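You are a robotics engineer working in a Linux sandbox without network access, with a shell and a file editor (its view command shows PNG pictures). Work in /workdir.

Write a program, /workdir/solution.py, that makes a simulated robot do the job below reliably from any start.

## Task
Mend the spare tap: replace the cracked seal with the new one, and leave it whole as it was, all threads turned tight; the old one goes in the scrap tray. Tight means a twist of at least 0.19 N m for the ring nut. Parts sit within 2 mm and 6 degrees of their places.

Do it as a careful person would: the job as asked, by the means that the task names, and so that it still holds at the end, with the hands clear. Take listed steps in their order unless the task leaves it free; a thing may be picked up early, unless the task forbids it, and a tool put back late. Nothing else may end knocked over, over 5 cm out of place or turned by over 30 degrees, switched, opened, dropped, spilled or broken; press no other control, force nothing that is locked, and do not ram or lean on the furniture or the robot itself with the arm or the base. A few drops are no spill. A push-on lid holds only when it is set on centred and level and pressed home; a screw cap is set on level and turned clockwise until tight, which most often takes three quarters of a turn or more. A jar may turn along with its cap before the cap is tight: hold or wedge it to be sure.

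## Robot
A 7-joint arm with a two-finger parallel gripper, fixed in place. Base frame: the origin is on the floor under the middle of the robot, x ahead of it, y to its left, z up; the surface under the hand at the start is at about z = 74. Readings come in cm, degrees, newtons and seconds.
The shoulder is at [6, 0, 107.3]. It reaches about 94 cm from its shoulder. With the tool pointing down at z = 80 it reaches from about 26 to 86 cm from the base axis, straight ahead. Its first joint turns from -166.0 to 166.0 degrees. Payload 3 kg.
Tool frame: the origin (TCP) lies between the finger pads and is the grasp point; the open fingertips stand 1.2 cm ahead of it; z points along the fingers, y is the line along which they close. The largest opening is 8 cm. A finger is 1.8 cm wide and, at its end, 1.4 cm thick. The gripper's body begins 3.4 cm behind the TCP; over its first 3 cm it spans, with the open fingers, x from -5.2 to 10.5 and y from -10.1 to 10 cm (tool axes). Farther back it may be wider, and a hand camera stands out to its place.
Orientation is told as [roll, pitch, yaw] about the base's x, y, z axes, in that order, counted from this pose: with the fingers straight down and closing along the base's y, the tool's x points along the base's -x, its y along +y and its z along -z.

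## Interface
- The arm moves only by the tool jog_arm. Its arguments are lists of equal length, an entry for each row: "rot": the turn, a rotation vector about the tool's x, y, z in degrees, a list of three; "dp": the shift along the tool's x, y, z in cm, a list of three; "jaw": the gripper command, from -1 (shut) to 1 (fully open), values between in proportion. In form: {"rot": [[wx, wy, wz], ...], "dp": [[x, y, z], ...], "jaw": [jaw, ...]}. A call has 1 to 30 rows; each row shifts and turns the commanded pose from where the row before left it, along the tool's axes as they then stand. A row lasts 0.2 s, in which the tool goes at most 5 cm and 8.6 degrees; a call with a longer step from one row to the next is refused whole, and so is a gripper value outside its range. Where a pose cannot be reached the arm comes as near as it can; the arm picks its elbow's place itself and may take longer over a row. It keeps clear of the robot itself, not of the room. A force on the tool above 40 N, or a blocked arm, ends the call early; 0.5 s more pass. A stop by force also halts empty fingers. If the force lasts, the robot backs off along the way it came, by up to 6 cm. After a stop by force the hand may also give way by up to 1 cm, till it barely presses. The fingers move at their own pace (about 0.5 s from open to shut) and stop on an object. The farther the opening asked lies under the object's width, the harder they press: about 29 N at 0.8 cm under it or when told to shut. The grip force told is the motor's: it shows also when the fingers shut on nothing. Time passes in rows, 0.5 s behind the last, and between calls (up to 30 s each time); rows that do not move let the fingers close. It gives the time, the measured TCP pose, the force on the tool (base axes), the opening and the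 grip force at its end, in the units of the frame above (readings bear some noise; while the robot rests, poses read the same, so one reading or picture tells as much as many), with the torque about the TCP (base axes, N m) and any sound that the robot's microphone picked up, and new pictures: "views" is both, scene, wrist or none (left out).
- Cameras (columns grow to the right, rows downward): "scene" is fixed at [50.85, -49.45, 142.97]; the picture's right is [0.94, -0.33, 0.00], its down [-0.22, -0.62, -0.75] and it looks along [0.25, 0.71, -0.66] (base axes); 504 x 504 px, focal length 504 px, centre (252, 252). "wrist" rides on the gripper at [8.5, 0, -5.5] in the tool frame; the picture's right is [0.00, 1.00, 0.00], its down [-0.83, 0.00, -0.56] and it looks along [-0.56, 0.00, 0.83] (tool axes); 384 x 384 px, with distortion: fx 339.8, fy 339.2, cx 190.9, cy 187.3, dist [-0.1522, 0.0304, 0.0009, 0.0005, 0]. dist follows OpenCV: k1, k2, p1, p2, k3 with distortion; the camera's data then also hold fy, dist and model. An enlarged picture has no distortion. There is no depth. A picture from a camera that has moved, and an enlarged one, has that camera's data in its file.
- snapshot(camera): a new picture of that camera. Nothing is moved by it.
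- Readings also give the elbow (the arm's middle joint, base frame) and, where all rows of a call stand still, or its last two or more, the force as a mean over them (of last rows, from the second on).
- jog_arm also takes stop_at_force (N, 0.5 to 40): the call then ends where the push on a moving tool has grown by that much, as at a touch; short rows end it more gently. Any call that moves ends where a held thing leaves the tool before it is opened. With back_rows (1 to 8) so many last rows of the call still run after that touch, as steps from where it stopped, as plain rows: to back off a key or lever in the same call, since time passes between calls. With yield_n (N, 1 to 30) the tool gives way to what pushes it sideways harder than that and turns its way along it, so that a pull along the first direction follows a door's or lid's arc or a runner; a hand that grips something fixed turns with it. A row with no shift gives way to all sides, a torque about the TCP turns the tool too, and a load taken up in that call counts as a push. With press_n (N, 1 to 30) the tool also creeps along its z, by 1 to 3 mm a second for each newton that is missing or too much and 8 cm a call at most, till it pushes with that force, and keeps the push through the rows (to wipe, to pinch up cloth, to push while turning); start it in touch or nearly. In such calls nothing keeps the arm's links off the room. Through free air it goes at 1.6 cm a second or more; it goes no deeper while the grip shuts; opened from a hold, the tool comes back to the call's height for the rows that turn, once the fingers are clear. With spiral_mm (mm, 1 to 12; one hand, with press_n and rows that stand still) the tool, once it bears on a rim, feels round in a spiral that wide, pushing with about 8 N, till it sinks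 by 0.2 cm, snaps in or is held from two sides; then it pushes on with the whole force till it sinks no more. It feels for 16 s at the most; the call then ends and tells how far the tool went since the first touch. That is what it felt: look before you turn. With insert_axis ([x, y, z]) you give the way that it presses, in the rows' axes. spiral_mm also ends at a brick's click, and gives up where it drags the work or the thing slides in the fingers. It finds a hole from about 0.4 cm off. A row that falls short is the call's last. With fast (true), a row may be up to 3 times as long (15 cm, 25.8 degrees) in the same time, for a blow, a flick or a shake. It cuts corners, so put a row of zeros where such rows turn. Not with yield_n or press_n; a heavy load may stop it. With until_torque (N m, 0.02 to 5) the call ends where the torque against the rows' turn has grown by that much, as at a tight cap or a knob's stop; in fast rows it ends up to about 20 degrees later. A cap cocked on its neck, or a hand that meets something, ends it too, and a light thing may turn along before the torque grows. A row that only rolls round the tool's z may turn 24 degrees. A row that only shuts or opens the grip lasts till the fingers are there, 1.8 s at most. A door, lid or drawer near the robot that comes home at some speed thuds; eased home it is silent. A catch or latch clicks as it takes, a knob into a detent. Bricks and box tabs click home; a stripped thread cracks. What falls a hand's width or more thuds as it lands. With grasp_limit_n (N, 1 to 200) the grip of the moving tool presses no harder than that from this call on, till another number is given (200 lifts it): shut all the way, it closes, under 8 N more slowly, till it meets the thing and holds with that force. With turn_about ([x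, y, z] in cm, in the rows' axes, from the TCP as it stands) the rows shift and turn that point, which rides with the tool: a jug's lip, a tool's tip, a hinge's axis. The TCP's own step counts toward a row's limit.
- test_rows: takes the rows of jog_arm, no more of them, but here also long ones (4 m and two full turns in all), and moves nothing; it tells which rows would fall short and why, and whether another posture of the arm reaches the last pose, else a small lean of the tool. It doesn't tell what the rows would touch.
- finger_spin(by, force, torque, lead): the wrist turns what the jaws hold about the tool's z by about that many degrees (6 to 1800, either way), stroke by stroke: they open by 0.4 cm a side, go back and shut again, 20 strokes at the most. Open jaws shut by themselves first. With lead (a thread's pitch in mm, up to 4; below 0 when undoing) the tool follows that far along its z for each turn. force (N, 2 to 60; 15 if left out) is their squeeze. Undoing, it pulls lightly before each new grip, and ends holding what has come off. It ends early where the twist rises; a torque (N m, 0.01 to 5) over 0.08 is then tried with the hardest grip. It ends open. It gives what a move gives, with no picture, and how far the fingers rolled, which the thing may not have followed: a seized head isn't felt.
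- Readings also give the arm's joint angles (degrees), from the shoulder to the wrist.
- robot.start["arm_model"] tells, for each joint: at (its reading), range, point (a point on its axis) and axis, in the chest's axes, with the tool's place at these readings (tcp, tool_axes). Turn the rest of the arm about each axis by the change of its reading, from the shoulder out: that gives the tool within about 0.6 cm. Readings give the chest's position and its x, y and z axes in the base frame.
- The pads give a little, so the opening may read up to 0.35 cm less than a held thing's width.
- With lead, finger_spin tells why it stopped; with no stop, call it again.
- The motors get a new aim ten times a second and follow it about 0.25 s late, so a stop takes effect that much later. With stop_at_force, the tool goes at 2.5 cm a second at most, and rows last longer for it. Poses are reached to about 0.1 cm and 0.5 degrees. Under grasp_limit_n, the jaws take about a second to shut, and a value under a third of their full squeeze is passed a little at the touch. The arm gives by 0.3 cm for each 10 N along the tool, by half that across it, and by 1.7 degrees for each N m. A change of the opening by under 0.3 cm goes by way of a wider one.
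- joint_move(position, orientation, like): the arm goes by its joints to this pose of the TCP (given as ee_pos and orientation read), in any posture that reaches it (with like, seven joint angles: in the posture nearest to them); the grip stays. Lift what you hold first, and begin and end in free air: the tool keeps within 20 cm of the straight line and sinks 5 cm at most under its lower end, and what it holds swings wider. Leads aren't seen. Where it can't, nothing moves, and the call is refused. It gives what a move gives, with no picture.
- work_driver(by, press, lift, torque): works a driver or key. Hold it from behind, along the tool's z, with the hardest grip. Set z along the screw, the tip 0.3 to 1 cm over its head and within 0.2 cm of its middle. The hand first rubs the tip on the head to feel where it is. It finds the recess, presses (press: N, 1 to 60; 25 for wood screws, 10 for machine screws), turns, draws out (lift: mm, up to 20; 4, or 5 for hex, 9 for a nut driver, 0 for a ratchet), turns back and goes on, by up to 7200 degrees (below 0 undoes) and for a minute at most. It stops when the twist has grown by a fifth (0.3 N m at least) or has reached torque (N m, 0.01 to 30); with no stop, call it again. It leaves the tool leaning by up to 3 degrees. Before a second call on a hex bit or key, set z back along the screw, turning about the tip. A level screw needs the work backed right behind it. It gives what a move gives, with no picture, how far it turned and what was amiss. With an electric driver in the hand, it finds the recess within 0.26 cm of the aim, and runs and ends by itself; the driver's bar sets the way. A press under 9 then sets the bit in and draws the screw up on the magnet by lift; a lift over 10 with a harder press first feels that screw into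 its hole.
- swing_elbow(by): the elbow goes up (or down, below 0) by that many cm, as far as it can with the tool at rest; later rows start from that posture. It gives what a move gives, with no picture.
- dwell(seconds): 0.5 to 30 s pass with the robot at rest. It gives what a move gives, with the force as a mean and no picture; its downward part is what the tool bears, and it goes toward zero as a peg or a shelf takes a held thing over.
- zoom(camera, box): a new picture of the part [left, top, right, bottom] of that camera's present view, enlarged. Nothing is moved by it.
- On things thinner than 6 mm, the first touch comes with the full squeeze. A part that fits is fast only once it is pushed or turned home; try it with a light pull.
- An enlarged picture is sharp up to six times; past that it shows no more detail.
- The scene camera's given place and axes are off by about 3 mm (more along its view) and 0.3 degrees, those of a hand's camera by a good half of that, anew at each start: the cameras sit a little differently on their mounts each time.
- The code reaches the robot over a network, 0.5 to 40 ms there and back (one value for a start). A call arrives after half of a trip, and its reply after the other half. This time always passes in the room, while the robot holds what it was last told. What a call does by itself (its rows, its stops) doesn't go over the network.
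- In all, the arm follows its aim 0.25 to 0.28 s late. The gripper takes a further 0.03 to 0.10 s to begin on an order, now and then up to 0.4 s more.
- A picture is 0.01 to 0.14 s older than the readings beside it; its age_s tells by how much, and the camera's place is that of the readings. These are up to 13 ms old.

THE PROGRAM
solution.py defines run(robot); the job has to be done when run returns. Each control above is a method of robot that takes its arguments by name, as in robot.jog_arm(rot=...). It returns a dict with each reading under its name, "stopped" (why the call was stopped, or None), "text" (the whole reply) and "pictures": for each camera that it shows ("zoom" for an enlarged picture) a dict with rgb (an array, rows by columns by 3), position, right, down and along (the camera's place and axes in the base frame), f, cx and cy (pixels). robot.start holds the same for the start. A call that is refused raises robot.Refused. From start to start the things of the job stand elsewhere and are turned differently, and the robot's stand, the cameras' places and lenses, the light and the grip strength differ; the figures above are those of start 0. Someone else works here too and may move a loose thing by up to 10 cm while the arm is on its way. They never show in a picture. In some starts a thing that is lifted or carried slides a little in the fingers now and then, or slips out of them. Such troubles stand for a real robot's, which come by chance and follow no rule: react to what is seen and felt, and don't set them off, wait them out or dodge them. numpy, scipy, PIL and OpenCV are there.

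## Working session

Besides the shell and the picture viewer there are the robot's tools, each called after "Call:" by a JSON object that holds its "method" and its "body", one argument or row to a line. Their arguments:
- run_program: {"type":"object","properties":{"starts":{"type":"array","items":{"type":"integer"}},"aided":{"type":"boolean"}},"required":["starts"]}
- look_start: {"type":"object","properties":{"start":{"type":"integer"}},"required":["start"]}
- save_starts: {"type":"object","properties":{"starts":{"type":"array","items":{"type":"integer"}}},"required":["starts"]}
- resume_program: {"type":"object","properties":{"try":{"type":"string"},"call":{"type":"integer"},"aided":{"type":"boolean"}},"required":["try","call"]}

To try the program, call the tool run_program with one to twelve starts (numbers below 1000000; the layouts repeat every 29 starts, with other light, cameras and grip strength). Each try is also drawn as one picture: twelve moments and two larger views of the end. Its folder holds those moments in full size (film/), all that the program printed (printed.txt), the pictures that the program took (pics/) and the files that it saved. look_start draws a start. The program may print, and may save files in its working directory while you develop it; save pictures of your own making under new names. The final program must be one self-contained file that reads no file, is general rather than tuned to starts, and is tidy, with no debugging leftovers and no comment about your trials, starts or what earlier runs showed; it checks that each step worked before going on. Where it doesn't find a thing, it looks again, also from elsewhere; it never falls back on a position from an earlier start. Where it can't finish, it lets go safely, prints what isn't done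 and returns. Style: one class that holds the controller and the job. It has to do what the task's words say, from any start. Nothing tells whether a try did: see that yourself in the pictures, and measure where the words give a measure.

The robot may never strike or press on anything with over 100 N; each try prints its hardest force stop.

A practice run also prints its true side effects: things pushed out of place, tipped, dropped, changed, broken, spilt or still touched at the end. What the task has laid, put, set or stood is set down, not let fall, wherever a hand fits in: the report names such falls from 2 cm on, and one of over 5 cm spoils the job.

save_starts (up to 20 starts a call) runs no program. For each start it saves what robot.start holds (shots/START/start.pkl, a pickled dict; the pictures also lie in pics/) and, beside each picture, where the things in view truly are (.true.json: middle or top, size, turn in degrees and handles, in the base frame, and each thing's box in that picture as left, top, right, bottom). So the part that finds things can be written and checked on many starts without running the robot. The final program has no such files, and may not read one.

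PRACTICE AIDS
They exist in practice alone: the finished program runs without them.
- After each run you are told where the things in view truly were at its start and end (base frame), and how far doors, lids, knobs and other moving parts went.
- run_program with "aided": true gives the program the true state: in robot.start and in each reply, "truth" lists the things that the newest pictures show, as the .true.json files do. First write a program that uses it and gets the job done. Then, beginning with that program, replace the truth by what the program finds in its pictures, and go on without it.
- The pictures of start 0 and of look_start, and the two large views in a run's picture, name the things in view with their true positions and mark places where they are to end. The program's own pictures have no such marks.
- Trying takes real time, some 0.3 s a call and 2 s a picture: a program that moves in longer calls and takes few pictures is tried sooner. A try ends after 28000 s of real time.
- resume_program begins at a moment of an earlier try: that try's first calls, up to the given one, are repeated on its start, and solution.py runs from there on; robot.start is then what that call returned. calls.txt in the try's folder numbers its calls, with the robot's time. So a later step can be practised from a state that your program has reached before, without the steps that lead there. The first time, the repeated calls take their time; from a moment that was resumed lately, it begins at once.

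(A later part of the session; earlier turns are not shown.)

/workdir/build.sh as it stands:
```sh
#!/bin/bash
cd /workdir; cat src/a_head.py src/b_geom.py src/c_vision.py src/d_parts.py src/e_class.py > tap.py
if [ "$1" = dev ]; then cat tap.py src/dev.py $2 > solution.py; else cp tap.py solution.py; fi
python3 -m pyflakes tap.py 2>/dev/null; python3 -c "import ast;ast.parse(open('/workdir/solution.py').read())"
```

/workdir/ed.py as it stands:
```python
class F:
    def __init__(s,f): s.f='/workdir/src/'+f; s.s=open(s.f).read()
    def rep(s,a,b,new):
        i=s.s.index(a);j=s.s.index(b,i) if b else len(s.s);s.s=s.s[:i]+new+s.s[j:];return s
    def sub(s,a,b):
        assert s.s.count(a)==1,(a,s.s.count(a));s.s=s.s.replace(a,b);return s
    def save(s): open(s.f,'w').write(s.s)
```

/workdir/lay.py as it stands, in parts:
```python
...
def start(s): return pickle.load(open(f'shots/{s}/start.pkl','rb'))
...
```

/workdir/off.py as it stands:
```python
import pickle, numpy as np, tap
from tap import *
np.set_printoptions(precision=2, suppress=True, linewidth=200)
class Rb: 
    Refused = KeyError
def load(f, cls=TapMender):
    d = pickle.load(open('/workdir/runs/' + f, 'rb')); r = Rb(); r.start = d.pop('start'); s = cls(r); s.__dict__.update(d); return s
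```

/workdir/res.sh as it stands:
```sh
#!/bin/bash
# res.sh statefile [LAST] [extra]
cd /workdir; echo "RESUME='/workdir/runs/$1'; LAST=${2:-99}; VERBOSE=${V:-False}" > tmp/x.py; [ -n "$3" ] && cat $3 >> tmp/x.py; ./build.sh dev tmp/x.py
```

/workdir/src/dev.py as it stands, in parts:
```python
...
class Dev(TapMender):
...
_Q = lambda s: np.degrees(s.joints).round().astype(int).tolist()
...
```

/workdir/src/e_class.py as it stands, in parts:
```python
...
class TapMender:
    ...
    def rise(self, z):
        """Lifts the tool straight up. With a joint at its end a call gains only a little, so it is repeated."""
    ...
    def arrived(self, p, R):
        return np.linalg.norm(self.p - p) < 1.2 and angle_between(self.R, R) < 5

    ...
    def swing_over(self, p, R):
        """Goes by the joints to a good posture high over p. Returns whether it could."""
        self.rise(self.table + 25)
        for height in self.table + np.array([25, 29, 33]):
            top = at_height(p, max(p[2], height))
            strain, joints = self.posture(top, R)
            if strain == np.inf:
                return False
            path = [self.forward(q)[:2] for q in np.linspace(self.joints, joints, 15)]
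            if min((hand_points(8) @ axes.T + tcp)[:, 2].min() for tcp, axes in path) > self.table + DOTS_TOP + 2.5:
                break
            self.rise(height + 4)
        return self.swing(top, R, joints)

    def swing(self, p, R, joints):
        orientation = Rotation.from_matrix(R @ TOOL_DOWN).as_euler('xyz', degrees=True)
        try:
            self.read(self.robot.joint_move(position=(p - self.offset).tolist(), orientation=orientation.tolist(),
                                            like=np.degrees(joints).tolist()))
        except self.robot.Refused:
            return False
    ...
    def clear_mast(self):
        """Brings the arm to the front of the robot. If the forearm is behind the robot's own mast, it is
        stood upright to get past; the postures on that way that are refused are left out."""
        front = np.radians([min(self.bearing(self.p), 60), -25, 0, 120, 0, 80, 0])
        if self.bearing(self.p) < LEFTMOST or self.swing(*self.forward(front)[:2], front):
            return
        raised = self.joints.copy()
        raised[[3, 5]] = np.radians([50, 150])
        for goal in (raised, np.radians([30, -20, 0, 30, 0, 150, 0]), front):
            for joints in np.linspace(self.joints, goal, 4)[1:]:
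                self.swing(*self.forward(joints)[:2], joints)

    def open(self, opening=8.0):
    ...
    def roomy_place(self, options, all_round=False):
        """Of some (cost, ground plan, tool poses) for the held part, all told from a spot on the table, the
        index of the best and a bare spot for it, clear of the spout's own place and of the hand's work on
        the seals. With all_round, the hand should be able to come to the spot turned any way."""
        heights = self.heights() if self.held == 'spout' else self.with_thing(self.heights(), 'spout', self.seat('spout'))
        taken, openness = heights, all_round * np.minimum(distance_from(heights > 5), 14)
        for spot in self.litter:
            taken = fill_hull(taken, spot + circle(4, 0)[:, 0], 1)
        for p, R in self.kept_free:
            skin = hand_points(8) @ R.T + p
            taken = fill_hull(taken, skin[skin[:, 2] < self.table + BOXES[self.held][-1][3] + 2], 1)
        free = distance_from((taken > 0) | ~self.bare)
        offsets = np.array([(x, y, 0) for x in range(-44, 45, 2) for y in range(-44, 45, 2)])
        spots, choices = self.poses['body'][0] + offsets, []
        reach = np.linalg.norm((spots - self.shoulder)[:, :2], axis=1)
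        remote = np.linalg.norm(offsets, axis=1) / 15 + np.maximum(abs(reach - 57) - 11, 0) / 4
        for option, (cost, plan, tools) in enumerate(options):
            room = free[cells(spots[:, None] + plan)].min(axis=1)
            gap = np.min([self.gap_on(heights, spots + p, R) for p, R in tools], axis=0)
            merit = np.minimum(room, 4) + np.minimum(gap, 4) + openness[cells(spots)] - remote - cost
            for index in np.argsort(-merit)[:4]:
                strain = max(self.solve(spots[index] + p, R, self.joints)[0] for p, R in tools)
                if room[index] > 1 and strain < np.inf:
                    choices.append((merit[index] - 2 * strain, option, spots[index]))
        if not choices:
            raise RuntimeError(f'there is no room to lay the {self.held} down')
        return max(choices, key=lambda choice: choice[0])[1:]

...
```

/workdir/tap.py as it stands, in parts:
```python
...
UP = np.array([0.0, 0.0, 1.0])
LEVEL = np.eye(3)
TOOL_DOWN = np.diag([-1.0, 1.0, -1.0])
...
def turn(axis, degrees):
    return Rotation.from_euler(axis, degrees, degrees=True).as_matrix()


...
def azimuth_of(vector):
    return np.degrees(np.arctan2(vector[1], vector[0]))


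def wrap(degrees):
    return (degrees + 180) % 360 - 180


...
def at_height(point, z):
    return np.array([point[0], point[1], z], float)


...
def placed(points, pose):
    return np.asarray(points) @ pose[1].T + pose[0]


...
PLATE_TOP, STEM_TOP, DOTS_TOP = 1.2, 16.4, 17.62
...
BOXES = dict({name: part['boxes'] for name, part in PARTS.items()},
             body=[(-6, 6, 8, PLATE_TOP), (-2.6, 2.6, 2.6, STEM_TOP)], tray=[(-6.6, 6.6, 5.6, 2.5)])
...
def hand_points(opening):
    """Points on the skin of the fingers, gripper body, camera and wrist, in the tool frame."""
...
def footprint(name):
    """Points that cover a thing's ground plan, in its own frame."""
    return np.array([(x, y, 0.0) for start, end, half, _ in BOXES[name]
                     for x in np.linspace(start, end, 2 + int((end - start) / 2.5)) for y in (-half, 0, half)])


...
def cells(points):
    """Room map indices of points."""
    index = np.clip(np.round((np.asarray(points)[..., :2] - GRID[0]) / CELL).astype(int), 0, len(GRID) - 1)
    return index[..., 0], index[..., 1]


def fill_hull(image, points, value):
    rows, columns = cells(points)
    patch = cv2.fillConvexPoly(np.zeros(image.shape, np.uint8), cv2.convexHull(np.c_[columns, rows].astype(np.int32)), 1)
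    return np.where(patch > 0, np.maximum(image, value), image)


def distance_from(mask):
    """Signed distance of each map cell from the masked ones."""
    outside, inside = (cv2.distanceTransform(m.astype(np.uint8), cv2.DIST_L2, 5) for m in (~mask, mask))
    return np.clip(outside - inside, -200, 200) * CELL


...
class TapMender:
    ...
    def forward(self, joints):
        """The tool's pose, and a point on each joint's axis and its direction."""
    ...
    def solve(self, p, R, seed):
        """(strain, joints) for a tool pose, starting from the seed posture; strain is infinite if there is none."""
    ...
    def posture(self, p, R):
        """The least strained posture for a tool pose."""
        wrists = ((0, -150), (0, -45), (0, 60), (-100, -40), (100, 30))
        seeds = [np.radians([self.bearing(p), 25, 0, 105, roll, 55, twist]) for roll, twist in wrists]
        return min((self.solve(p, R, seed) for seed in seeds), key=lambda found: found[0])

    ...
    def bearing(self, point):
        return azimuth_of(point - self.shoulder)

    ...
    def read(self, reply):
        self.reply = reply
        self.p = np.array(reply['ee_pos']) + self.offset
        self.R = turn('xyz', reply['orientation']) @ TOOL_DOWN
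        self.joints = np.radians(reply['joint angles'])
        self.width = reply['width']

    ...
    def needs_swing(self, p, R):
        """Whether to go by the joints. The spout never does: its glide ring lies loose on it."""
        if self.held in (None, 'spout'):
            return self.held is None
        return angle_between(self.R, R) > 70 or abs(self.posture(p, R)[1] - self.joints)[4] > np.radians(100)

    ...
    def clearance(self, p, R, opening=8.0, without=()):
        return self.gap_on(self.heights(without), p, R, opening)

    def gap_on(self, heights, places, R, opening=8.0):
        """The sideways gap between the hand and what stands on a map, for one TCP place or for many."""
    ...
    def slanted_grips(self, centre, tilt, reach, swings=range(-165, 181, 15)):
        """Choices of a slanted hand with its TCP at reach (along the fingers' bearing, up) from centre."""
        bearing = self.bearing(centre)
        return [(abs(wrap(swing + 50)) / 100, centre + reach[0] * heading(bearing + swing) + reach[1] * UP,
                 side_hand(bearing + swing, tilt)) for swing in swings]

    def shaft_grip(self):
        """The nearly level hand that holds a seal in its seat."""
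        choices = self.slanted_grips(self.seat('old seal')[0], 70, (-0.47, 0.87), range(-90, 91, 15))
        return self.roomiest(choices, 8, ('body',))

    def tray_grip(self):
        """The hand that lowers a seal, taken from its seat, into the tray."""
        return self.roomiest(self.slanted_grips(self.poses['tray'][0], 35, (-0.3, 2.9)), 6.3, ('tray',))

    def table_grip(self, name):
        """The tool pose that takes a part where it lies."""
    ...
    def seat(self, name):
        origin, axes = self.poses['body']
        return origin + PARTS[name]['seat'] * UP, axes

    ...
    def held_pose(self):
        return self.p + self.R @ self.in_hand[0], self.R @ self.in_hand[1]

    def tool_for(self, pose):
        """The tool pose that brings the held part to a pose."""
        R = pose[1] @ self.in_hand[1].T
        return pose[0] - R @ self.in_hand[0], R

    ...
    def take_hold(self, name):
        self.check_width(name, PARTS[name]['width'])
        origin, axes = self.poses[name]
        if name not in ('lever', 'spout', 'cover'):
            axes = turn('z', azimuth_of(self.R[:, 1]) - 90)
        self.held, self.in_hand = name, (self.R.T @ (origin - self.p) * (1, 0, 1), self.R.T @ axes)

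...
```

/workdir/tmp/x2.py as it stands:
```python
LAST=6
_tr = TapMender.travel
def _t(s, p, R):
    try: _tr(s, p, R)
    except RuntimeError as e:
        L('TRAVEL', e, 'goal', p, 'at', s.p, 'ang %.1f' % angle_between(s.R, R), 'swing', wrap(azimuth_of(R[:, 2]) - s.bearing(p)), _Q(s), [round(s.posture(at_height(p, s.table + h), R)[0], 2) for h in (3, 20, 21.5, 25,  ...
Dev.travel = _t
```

View /workdir/tmp/b.png

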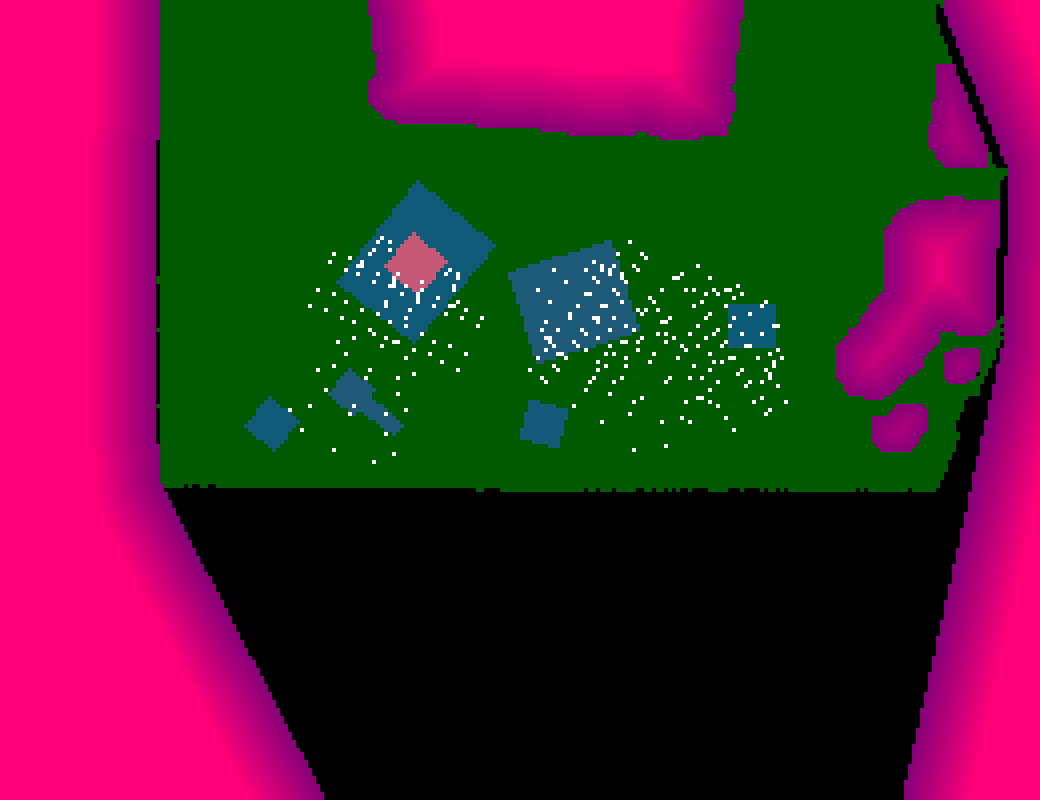

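View /workdir/tmp/a.png

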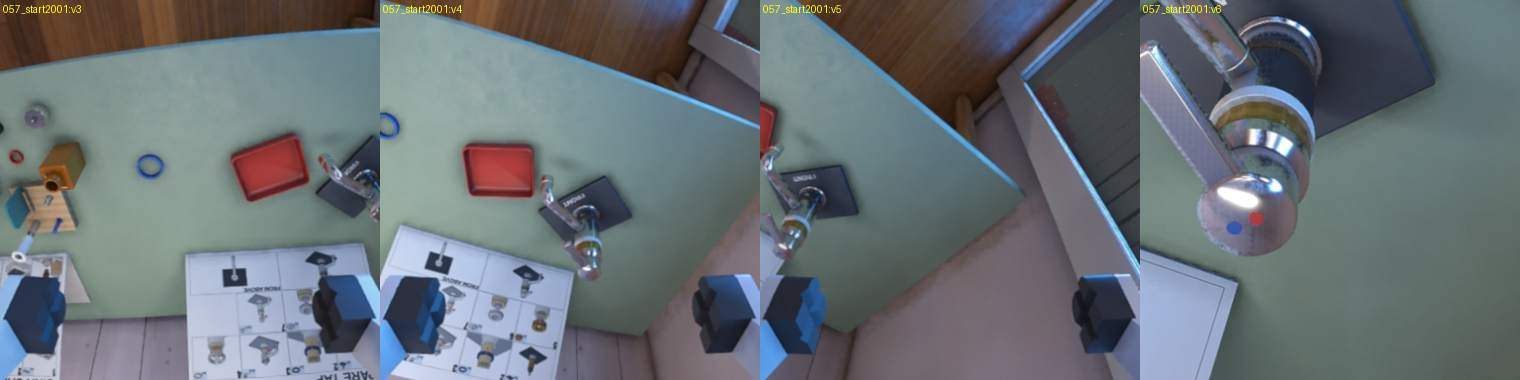

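```bash
cd /workdir && ./build.sh && cat > tmp/q.py <<'E'
import sys; sys.path.insert(0,'/workdir')
from off import *
s = load('057_start2001/st05_145.pkl'); s.lost=set()
s.poses['spout']=s.seat('spout')
p,R=s.table_grip('spout'); s.p,s.R=p,R; s.width=1.85; s.take_hold('spout'); s.p=p+12*UP
s.joints=s.solve(s.p,R,np.radians([-16, 51, 39, 97, -36, 32, -193]))[1]
azimuth = azimuth_of(s.held_pose()[1][:, 0])
heights=s.heights(); taken=heights
for p, R in s.kept_free:
    skin = hand_points(8) @ R.T + p
    taken = fill_hull(taken, skin[skin[:, 2] < s.table + BOXES[s.held][-1][3] + 2], 1)
free = distance_from((taken > 0) | ~s.bare)
offsets = np.array([(x, y, 0) for x in range(-44, 45, 2) for y in range(-44, 45, 2)])
spots = s.poses['body'][0] + offsets
reach = np.linalg.norm((spots - s.shoulder)[:, :2], axis=1)
remote = np.linalg.norm(offsets, axis=1) / 15 + np.maximum(abs(reach - 57) - 11, 0) / 4
for swing in range(-60,61,20):
    pose=(0*UP,turn('z',azimuth+swing)); plan=placed(footprint('spout'),pose); p,R=s.tool_for(pose)
    room = free[cells(spots[:, None] + plan)].min(axis=1); gap=s.gap_on(heights,spots+p,R)
    merit=np.minimum(room,4)+np.minimum(gap,4)-remote
    print(swing)
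    for i in np.argsort(-merit)[:5]: print('  ',spots[i],'room %.1f gap %.1f merit %.1f strain %.2f best %.2f'%(room[i],gap[i],merit[i],s.solve(spots[i]+p,R,s.joints)[0],s.posture(spots[i]+p,R)[0]))
s.held=None
for sp,az in (((58,4),-110),((58,0),-110),((57,8),-100),((60,2),-130)):
    s.poses['spout']=at_height(sp,s.table),turn('z',az); s.poses['nut']=at_height((57,25),s.table),LEVEL
    p,R=s.tray_grip(); print(sp, wrap(azimuth_of(R[:,2])-s.bearing(p)), s.clearance(p,R,6.3,('tray',)), [(round(s.posture(at_height(p, s.table + h), R)[0], 2)) for h in (3, 20, 21.5, 25, 29,33)], np.degrees(s.posture(p,R)[1]).round())
E
python3 tmp/q.py
```

```text
-60
   [64.78 17.65 74.02] room 0.5 gap 6.1 merit 3.5 strain 0.02 best 0.02
   [66.78 17.65 74.02] room -0.7 gap 4.1 merit 2.4 strain 0.02 best 0.02
   [62.78 17.65 74.02] room -1.0 gap 5.8 merit 1.9 strain 0.02 best 0.02
   [78.78 45.65 74.02] room 4.0 gap 3.5 merit 1.8 strain 0.08 best 0.08
   [62.78 15.65 74.02] room -1.0 gap 7.8 merit 1.8 strain 0.02 best 0.02
-40
   [64.78 17.65 74.02] room 0.5 gap 4.1 merit 3.5 strain 0.04 best 0.04
   [62.78 17.65 74.02] room -0.5 gap 6.1 merit 2.4 strain 0.04 best 0.04
   [62.78 19.65 74.02] room -1.0 gap 5.5 merit 1.9 strain 0.04 best 0.04
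   [78.78 47.65 74.02] room 3.5 gap 4.0 merit 1.4 strain 0.08 best 0.08
   [64.78 15.65 74.02] room -1.5 gap 4.7 merit 1.4 strain 0.05 best 0.04
-20
   [60.78 21.65 74.02] room -1.0 gap 5.8 merit 1.9 strain 0.08 best 0.09
   [60.78 19.65 74.02] room -1.0 gap 5.5 merit 1.8 strain 0.09 best 0.10
   [62.78 19.65 74.02] room -0.7 gap 3.5 merit 1.7 strain 0.10 best 0.10
   [60.78 17.65 74.02] room -1.1 gap 5.9 merit 1.6 strain 0.10 best 0.11
   [60.78 23.65 74.02] room -1.4 gap 5.3 merit 1.5 strain 0.08 best 0.08
0
   [58.78 21.65 74.02] room 0.5 gap 5.3 merit 3.2 strain 0.23 best 0.23
   [ 82.78 -12.35  74.02] room 4.4 gap 5.4 merit 2.9 strain inf best 0.25
   [84.78 -8.35 74.02] room 3.9 gap 4.5 merit 2.6 strain inf best 0.31
   [ 82.78 -10.35  74.02] room 3.5 gap 6.8 merit 2.6 strain inf best 0.25
   [ 84.78 -10.35  74.02] room 4.5 gap 4.8 merit 2.5 strain inf best 0.30
20
   [56.78  1.65 74.02] room 2.2 gap 10.1 merit 4.0 strain inf best 0.04
   [54.78 25.65 74.02] room 1.0 gap 8.8 merit 3.5 strain 0.48 best 0.11
   [54.78 23.65 74.02] room 1.0 gap 7.6 merit 3.5 strain 0.52 best 0.10
   [56.78 -0.35 74.02] room 1.8 gap 11.3 merit 3.5 strain inf best 0.03
   [54.78 21.65 74.02] room 1.0 gap 6.9 merit 3.5 strain 0.57 best 0.09
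40
   [52.78  3.65 74.02] room 1.6 gap 9.9 merit 3.3 strain inf best 0.02
   [52.78  1.65 74.02] room 1.6 gap 10.6 merit 3.2 strain inf best 0.02
   [52.78 -0.35 74.02] room 1.6 gap 11.6 merit 3.1 strain inf best 0.02
   [52.78 -2.35 74.02] room 1.5 gap 12.5 merit 2.9 strain inf best 0.02
   [52.78 -4.35 74.02] room 1.5 gap 10.5 merit 2.8 strain inf best 0.02
60
   [52.78 29.65 74.02] room 0.5 gap 4.0 merit 2.9 strain inf best 0.03
   [56.78 27.65 74.02] room -0.7 gap 5.1 merit 2.0 strain inf best 0.03
   [ 80.78 -14.35  74.02] room 3.3 gap 3.5 merit 1.9 strain inf best inf
   [ 82.78 -14.35  74.02] room 5.1 gap 3.2 merit 1.8 strain inf best inf
   [52.78 -8.35 74.02] room 0.5 gap 6.8 merit 1.6 strain inf best 0.00
(58, 4) -30.129761331485582 4.8938 [np.float64(0.02), np.float64(0.01), np.float64(0.0), np.float64(0.0), np.float64(0.0), np.float64(0.0)] [  4.  43.   1. 105. -92.  16. -65.]
(58, 0) -75.24999091523432 5.29535 [np.float64(0.0), np.float64(0.0), np.float64(0.0), np.float64(0.0), np.float64(0.0), np.float64(0.0)] [ 11.  46.   2.  98. -56.  45. -55.]
(57, 8) -45.18337792161469 4.6953497 [np.float64(0.01), np.float64(0.0), np.float64(0.0), np.float64(0.0), np.float64(0.0), np.float64(0.0)] [  7.  43.   1. 105. -79.  25. -63.]
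(60, 2) -15.067199899958666 4.0 [np.float64(0.06), np.float64(0.02), np.float64(0.02), np.float64(0.02), np.float64(0.02), np.float64(0.02)] [  -0.   45.    2.  102. -108.    7.  -65.]
```

```bash
cd /workdir && cat > solution.py <<'E'
def run(robot):
    print({k: robot.start[k] for k in ('ee_pos','orientation','joint angles','text') if k in robot.start})
E
```

```text
(no output)
```

Call:
{"method": "resume_program", "body": {
  "try": "056_start2001",
  "call": 179,
  "aided": true
}}

```text
start 2001: the program ran to its end; ended at 300 s after 0 calls; force stops 0; side effects: mt worn is still touched; picture: runs/058_start2001/film.png
truly, at the start (base frame, cm): tap body middle [76.7, 27.7, 82.2], turned -39.0 degrees; new seal middle [69.3, -14.2, 74.5], turned -44.0 degrees; tap spout middle [72.8, 22.9, 82.7], turned -39.0 degrees; glide ring middle [76.6, 27.7, 85.0], turned -39.0 degrees; cover ring middle [76.7, 27.7, 87.9], turned -39.0 degrees; tap lever middle [74.9, 25.6, 90.0], turned -39.0 degrees; ring nut middle [76.7, 27.7, 86.4], turned -39.0 degrees; cracked seal middle [76.7, 27.7, 79.0], turned -39.0 degrees; scrap top [71.7, 8.6, 74.4], turned 107.0 degrees; scrap tray middle [71.7, 8.6, 75.2], turned 107.0 degrees
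truly, at the end (base frame, cm): tap body middle [76.7, 27.7, 82.2], turned -39.0 degrees; new seal middle [69.3, -14.2, 74.5], turned -44.0 degrees; tap spout middle [54.6, 1.8, 77.2], turned -19.0 degrees; glide ring middle [56.6, 7.6, 79.5], turned -19.0 degrees; cover ring middle [56.6, 15.7, 74.7], turned -59.0 degrees; tap lever middle [59.0, 33.7, 75.4], turned -39.0 degrees; ring nut middle [56.7, 45.7, 74.8], turned 177.0 degrees; cracked seal middle [74.7, 15.4, 98.2], turned 58.0 degrees; scrap top [71.7, 8.6, 74.4], turned 107.0 degrees; scrap tray middle [71.7, 8.6, 75.2], turned 107.0 degrees; leaflet middle [103.9, 10.1, 87.3], turned -93.0 degrees
{'ee_pos': [74.49, 15.2, 98.64], 'orientation': [24.7, 46.0, -97.1], 'joint angles': [-26.8, 51.6, 43.1, 73.1, -165.0, -32.7, -89.1], 'text': "time_s: 300.0\nee_pos: [74.49, 15.2, 98.64]\norientation: [24.7, 46.0, -97.1]\ncontact_force: [0.3, -0.4, -0.3]\ntorque: [0.0, 0.01, 0.02]\nwidth: 5.08\ngrasp_force: 11.5\njoint angles: [-26.8, 51.6, 43.1, 73.1, -165.0, -32.7, -89.1]\nelbow: [34.13, -7.88, 122.31]\nout of reach, approached as far as the arm can: row 19 (row 19: joint 5, 6 at its end (1 is at the shoulder); short by 0.3 cm and 3.0 degrees)\njoints allow a turn about the tool's z of: [210.0, -110.0]\nchest position: [-0.01, 0.01, 107.3]\nchest axes: [[1.0, 0.0, 0.0], [0.0, 1.0, 0.0], [0.0, 0.0, 1.0]]"}
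```

```bash
cd /workdir && cat > tmp/t.py <<'E'
def PATCH(s):
    T = s.table
    s.poses.update(spout=(np.array([56.6, 7.6, T]), turn('z', -109)), cover=(np.array([56.6, 15.7, T]), LEVEL), nut=(np.array([56.7, 45.7, T]), LEVEL))
    p, R = s.shaft_grip(); s.held, s.grip, s.jaw = 'old seal', s.width, -1.0
    s.in_hand = R.T @ (s.seat('old seal')[0] - p) * (1, 0, 1), R.T @ turn('z', azimuth_of(R[:, 1]) - 90)
def run(robot):
    s = Dev(robot); p, R = s.tray_grip()
    print('now', s.p, _Q(s), 'swing', wrap(azimuth_of(R[:, 2]) - s.bearing(p)), s.needs_swing(at_height(p, s.table + 21.5), R))
    top = at_height(p, s.table + 25); st, q = s.posture(top, R); print(st, np.degrees(q).round())
    print([round((hand_points(8) @ a.T + t)[:, 2].min() - s.table, 1) for t, a in [s.forward(x)[:2] for x in np.linspace(s.joints, q, 15)]])
    o = Rotation.from_matrix(R @ TOOL_DOWN).as_euler('xyz', degrees=True)
    try:
        s.read(robot.joint_move(position=(top - s.offset).tolist(), orientation=o.tolist(), like=np.degrees(q).tolist())); print('ok', _Q(s))
    except robot.Refused as e:
        print('refused', e)
        for x in np.linspace(s.joints, q, 4)[1:]:
            print(s.swing(*s.forward(x)[:2], x), s.p, _Q(s))
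E
./res.sh 057_start2001/st06_174.pkl 6 tmp/t.py
```

```text
(no output)
```

Call:
{"method": "resume_program", "body": {
  "try": "056_start2001",
  "call": 177,
  "aided": true
}}

```text
start 2001: the program ran to its end; ended at 298 s after 1 calls; force stops 0; side effects: mt worn is still touched; picture: runs/059_start2001/film.png
truly, at the start (base frame, cm): tap body middle [76.7, 27.7, 82.2], turned -39.0 degrees; new seal middle [69.3, -14.2, 74.5], turned -44.0 degrees; tap spout middle [72.8, 22.9, 82.7], turned -39.0 degrees; glide ring middle [76.6, 27.7, 85.0], turned -39.0 degrees; cover ring middle [76.7, 27.7, 87.9], turned -39.0 degrees; tap lever middle [74.9, 25.6, 90.0], turned -39.0 degrees; ring nut middle [76.7, 27.7, 86.4], turned -39.0 degrees; cracked seal middle [76.7, 27.7, 79.0], turned -39.0 degrees; scrap top [71.7, 8.6, 74.4], turned 107.0 degrees; scrap tray middle [71.7, 8.6, 75.2], turned 107.0 degrees
truly, at the end (base frame, cm): tap body middle [76.7, 27.7, 82.2], turned -39.0 degrees; new seal middle [69.3, -14.2, 74.5], turned -44.0 degrees; tap spout middle [54.6, 1.8, 77.2], turned -19.0 degrees; glide ring middle [56.6, 7.6, 79.5], turned -19.0 degrees; cover ring middle [56.6, 15.7, 74.7], turned -59.0 degrees; tap lever middle [59.0, 33.7, 75.4], turned -39.0 degrees; ring nut middle [56.7, 45.7, 74.8], turned 177.0 degrees; cracked seal middle [71.8, 8.2, 98.6], turned -38.0 degrees; scrap top [71.7, 8.6, 74.4], turned 107.0 degrees; scrap tray middle [71.7, 8.6, 75.2], turned 107.0 degrees; leaflet middle [103.9, 10.1, 87.3], turned -93.0 degrees; soap bottle middle [65.0, -29.0, 79.4], turned -90.0 degrees
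now [76.37 27.86 98.95] [35, 38, -4, 89, -82, 62, -57] swing -45.18337792161469 False
0.0005360194561584527 [ 10.  17.  -0. 114. -50.  34. -93.]
[np.float64(21.6), np.float64(21.5), np.float64(21.5), np.float64(21.6), np.float64(21.8), np.float64(21.9), np.float64(21.8), np.float64(21.7), np.float64(21.8), np.float64(21.9), np.float64(22.1), np.float64(22.3), np.float64(22.7), np.float64(23.1), np.float64(23.5)]
ok [9, 17, 1, 114, -50, 34, -93]
```

```bash
cd /workdir && cat > tmp/t.py <<'E'
def PATCH(s):
    T = s.table
    s.poses.update(spout=(np.array([56.6, 7.6, T]), turn('z', -109)), cover=(np.array([56.6, 15.7, T]), LEVEL), nut=(np.array([56.7, 45.7, T]), LEVEL))
    p, R = s.shaft_grip(); s.held, s.grip, s.jaw = 'old seal', s.width, -1.0
    s.in_hand = R.T @ (s.seat('old seal')[0] - p) * (1, 0, 1), R.T @ turn('z', azimuth_of(R[:, 1]) - 90)
def run(robot):
    s = Dev(robot); q0 = s.joints.copy()
    R = turn('xyz', [24.7, 46.0, -97.1]) @ TOOL_DOWN; print('part way swing', wrap(azimuth_of(R[:, 2]) - 7), np.degrees(np.arccos(-R[2, 2])))
    print([(round(wrap(azimuth_of(R[:, 2]) - s.bearing(p))), round(float(s.clearance(p, R, 6.3, ('tray',))), 1)) for c, p, R in s.slanted_grips(s.poses['tray'][0], 35, (-0.3, 2.9))])
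    for c, p, R in s.slanted_grips(s.poses['tray'][0], 35, (-0.3, 2.9), (45, 75, 105, 135)):
        top = at_height(p, s.table + 25); st, q = s.posture(top, R); print('swing', round(wrap(azimuth_of(R[:, 2]) - s.bearing(p))), s.needs_swing(top, R), round(st, 2), np.degrees(q).round())
        print(min(round((hand_points(8) @ a.T + t)[:, 2].min() - s.table, 1) for t, a in [s.forward(x)[:2] for x in np.linspace(s.joints, q, 15)]))
        if st == np.inf: continue
        o = Rotation.from_matrix(R @ TOOL_DOWN).as_euler('xyz', degrees=True)
        try:
            s.read(robot.joint_move(position=(top - s.offset).tolist(), orientation=o.tolist(), like=np.degrees(q).tolist())); print('ok', _Q(s))
        except robot.Refused as e:
            print('refused', e)
            for x in np.linspace(s.joints, q, 4)[1:]:
                print(s.swing(*s.forward(x)[:2], x), s.p, _Q(s))
        print('back', [s.swing(*s.forward(x)[:2], x) for x in np.linspace(s.joints, q0, 4)[1:]])
E
./res.sh 057_start2001/st06_174.pkl 6 tmp/t.py
```

```text
(no output)
```

Call:
{"method": "resume_program", "body": {
  "try": "056_start2001",
  "call": 177,
  "aided": true
}}

```text
start 2001: the program ran to its end; ended at 341 s after 28 calls; force stops 0; side effects: mt worn is still touched; picture: runs/060_start2001/film.png
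truly, at the start (base frame, cm): tap body middle [76.7, 27.7, 82.2], turned -39.0 degrees; new seal middle [69.3, -14.2, 74.5], turned -44.0 degrees; tap spout middle [72.8, 22.9, 82.7], turned -39.0 degrees; glide ring middle [76.6, 27.7, 85.0], turned -39.0 degrees; cover ring middle [76.7, 27.7, 87.9], turned -39.0 degrees; tap lever middle [74.9, 25.6, 90.0], turned -39.0 degrees; ring nut middle [76.7, 27.7, 86.4], turned -39.0 degrees; cracked seal middle [76.7, 27.7, 79.0], turned -39.0 degrees; scrap top [71.7, 8.6, 74.4], turned 107.0 degrees; scrap tray middle [71.7, 8.6, 75.2], turned 107.0 degrees
truly, at the end (base frame, cm): tap body middle [76.7, 27.7, 82.2], turned -39.0 degrees; new seal middle [69.3, -14.2, 74.5], turned -44.0 degrees; tap spout middle [54.6, 1.8, 77.2], turned -19.0 degrees; glide ring middle [56.6, 7.6, 79.5], turned -19.0 degrees; cover ring middle [56.6, 15.7, 74.7], turned -59.0 degrees; tap lever middle [59.0, 33.7, 75.4], turned -39.0 degrees; ring nut middle [56.7, 45.7, 74.8], turned 177.0 degrees; cracked seal middle [76.5, 27.8, 98.6], turned -39.0 degrees; scrap top [71.7, 8.6, 74.4], turned 107.0 degrees; scrap tray middle [71.7, 8.6, 75.2], turned 107.0 degrees; leaflet middle [103.9, 10.1, 87.3], turned -93.0 degrees
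part way swing 43.30499664710308 50.868467185705775
[(-165, 4.3), (-150, 5.0), (-135, 2.6), (-120, 1.8), (-105, 2.2), (-90, 2.1), (-75, 1.8), (-60, 3.3), (-45, 5.4), (-30, 5.1), (-15, 4.7), (0, 4.5), (15, 5.1), (30, 5.4), (45, 3.2), (60, 1.5), (75, 2.5), (90, 4.6), (105, 6.2), (120, 8.0), (135, 7.6), (150, 7.0), (165, 6.0), (180, 5.3)]
swing 45 True 0.23 [ 12.  18.  -8. 114.  53.  35.  91.]
15.9
refused it found no way there; nothing moved
True [71.55 19.89 93.77] [27, 31, -4, 98, -38, 53, -8]
True [70.17 15.84 94.7 ] [18, 24, -5, 106, 7, 44, 43]
True [71.8   7.71 99.05] [10, 17, -7, 114, 53, 35, 91]
back [True, True, True]
swing 75 True 0.07 [  3.  24.  -5. 102.  44.  59.  72.]
16.1
refused it found no way there; nothing moved
True [72.48 16.18 94.2 ] [25, 33, -4, 94, -40, 61, -14]
True [69.81 11.52 93.85] [14, 28, -4, 98, 2, 60, 29]
True [71.96  7.68 99.01] [4, 24, -5, 102, 44, 59, 72]
back [True, True, True]
swing 105 True 0.02 [ 0. 34. -3. 83. 34. 81. 55.]
16.6
refused it found no way there; nothing moved
True [74.19 14.06 95.25] [24, 36, -4, 88, -43, 68, -20]
True [70.87  8.82 93.9 ] [13, 35, -4, 85, -5, 75, 18]
True [72.17  7.74 98.99] [1, 34, -4, 84, 34, 81, 55]
back [True, True, True]
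swing 135 True 0.01 [  1.  47.  -1.  60.  22. 102.  37.]
17.7
refused it found no way there; nothing moved
True [75.93 13.57 96.61] [25, 41, -4, 80, -47, 75, -26]
True [72.69  7.86 94.87] [14, 44, -4, 70, -12, 89, 5]
True [72.23  7.81 98.99] [0, 46, -1, 60, 22, 102, 37]
back [True, True, True]
```

```bash
cd /workdir && cat > tmp/e.py <<'E'
from ed import F
f = F('e_class.py')
f.sub("""            if min((hand_points(8) @ axes.T + tcp)[:, 2].min() for tcp, axes in path) > self.table + DOTS_TOP + 2.5:
                break
            self.rise(height + 4)
        return self.swing(top, R, joints)
""", """            if min((hand_points(8) @ axes.T + tcp)[:, 2].min() for tcp, axes in path) > self.table + DOTS_TOP + 2.5:
                bow = np.linalg.norm([tcp for tcp, _ in path] - np.linspace(self.p, top, len(path)), axis=1).max()
                return self.swing(top, R, joints) or (bow < 20 and self.swing_in_legs(joints))
            self.rise(height + 4)
        return self.swing(top, R, joints)

    def swing_in_legs(self, goal):
        \"\"\"Goes to a posture in three legs, leaving out those that are refused. Returns whether it arrived.\"\"\"
        done = [self.swing(*self.forward(joints)[:2], joints) for joints in np.linspace(self.joints, goal, 4)[1:]]
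        return done[-1]
""")
f.sub("""        stood upright to get past; the postures on that way that are refused are left out.\"\"\"
""", """        stood upright to get past.\"\"\"
""")
f.sub("""            for joints in np.linspace(self.joints, goal, 4)[1:]:
                self.swing(*self.forward(joints)[:2], joints)
""", """            self.swing_in_legs(goal)
""")
f.sub("""            merit = np.minimum(room, 4) + np.minimum(gap, 4) + openness[cells(spots)] - remote - cost
            for index in np.argsort(-merit)[:4]:
                strain = max(self.solve(spots[index] + p, R, self.joints)[0] for p, R in tools)
                if room[index] > 1 and strain < np.inf:
""", """            merit = np.minimum(room, 4) + np.minimum(gap, 4) + 3 * np.minimum(gap, 0) + openness[cells(spots)] - remote - cost
            for index in sorted(np.flatnonzero(room > 1), key=lambda index: -merit[index])[:4]:
                strain = max(self.solve(spots[index] + p, R, self.joints)[0] for p, R in tools)
                if strain < np.inf:
""")
f.save()
E
PYTHONPATH=.:$PYTHONPATH python3 tmp/e.py && sed -i 's/^LAST=6//' tmp/x2.py && ./build.sh dev tmp/x2.py
```

```text
(no output)
```

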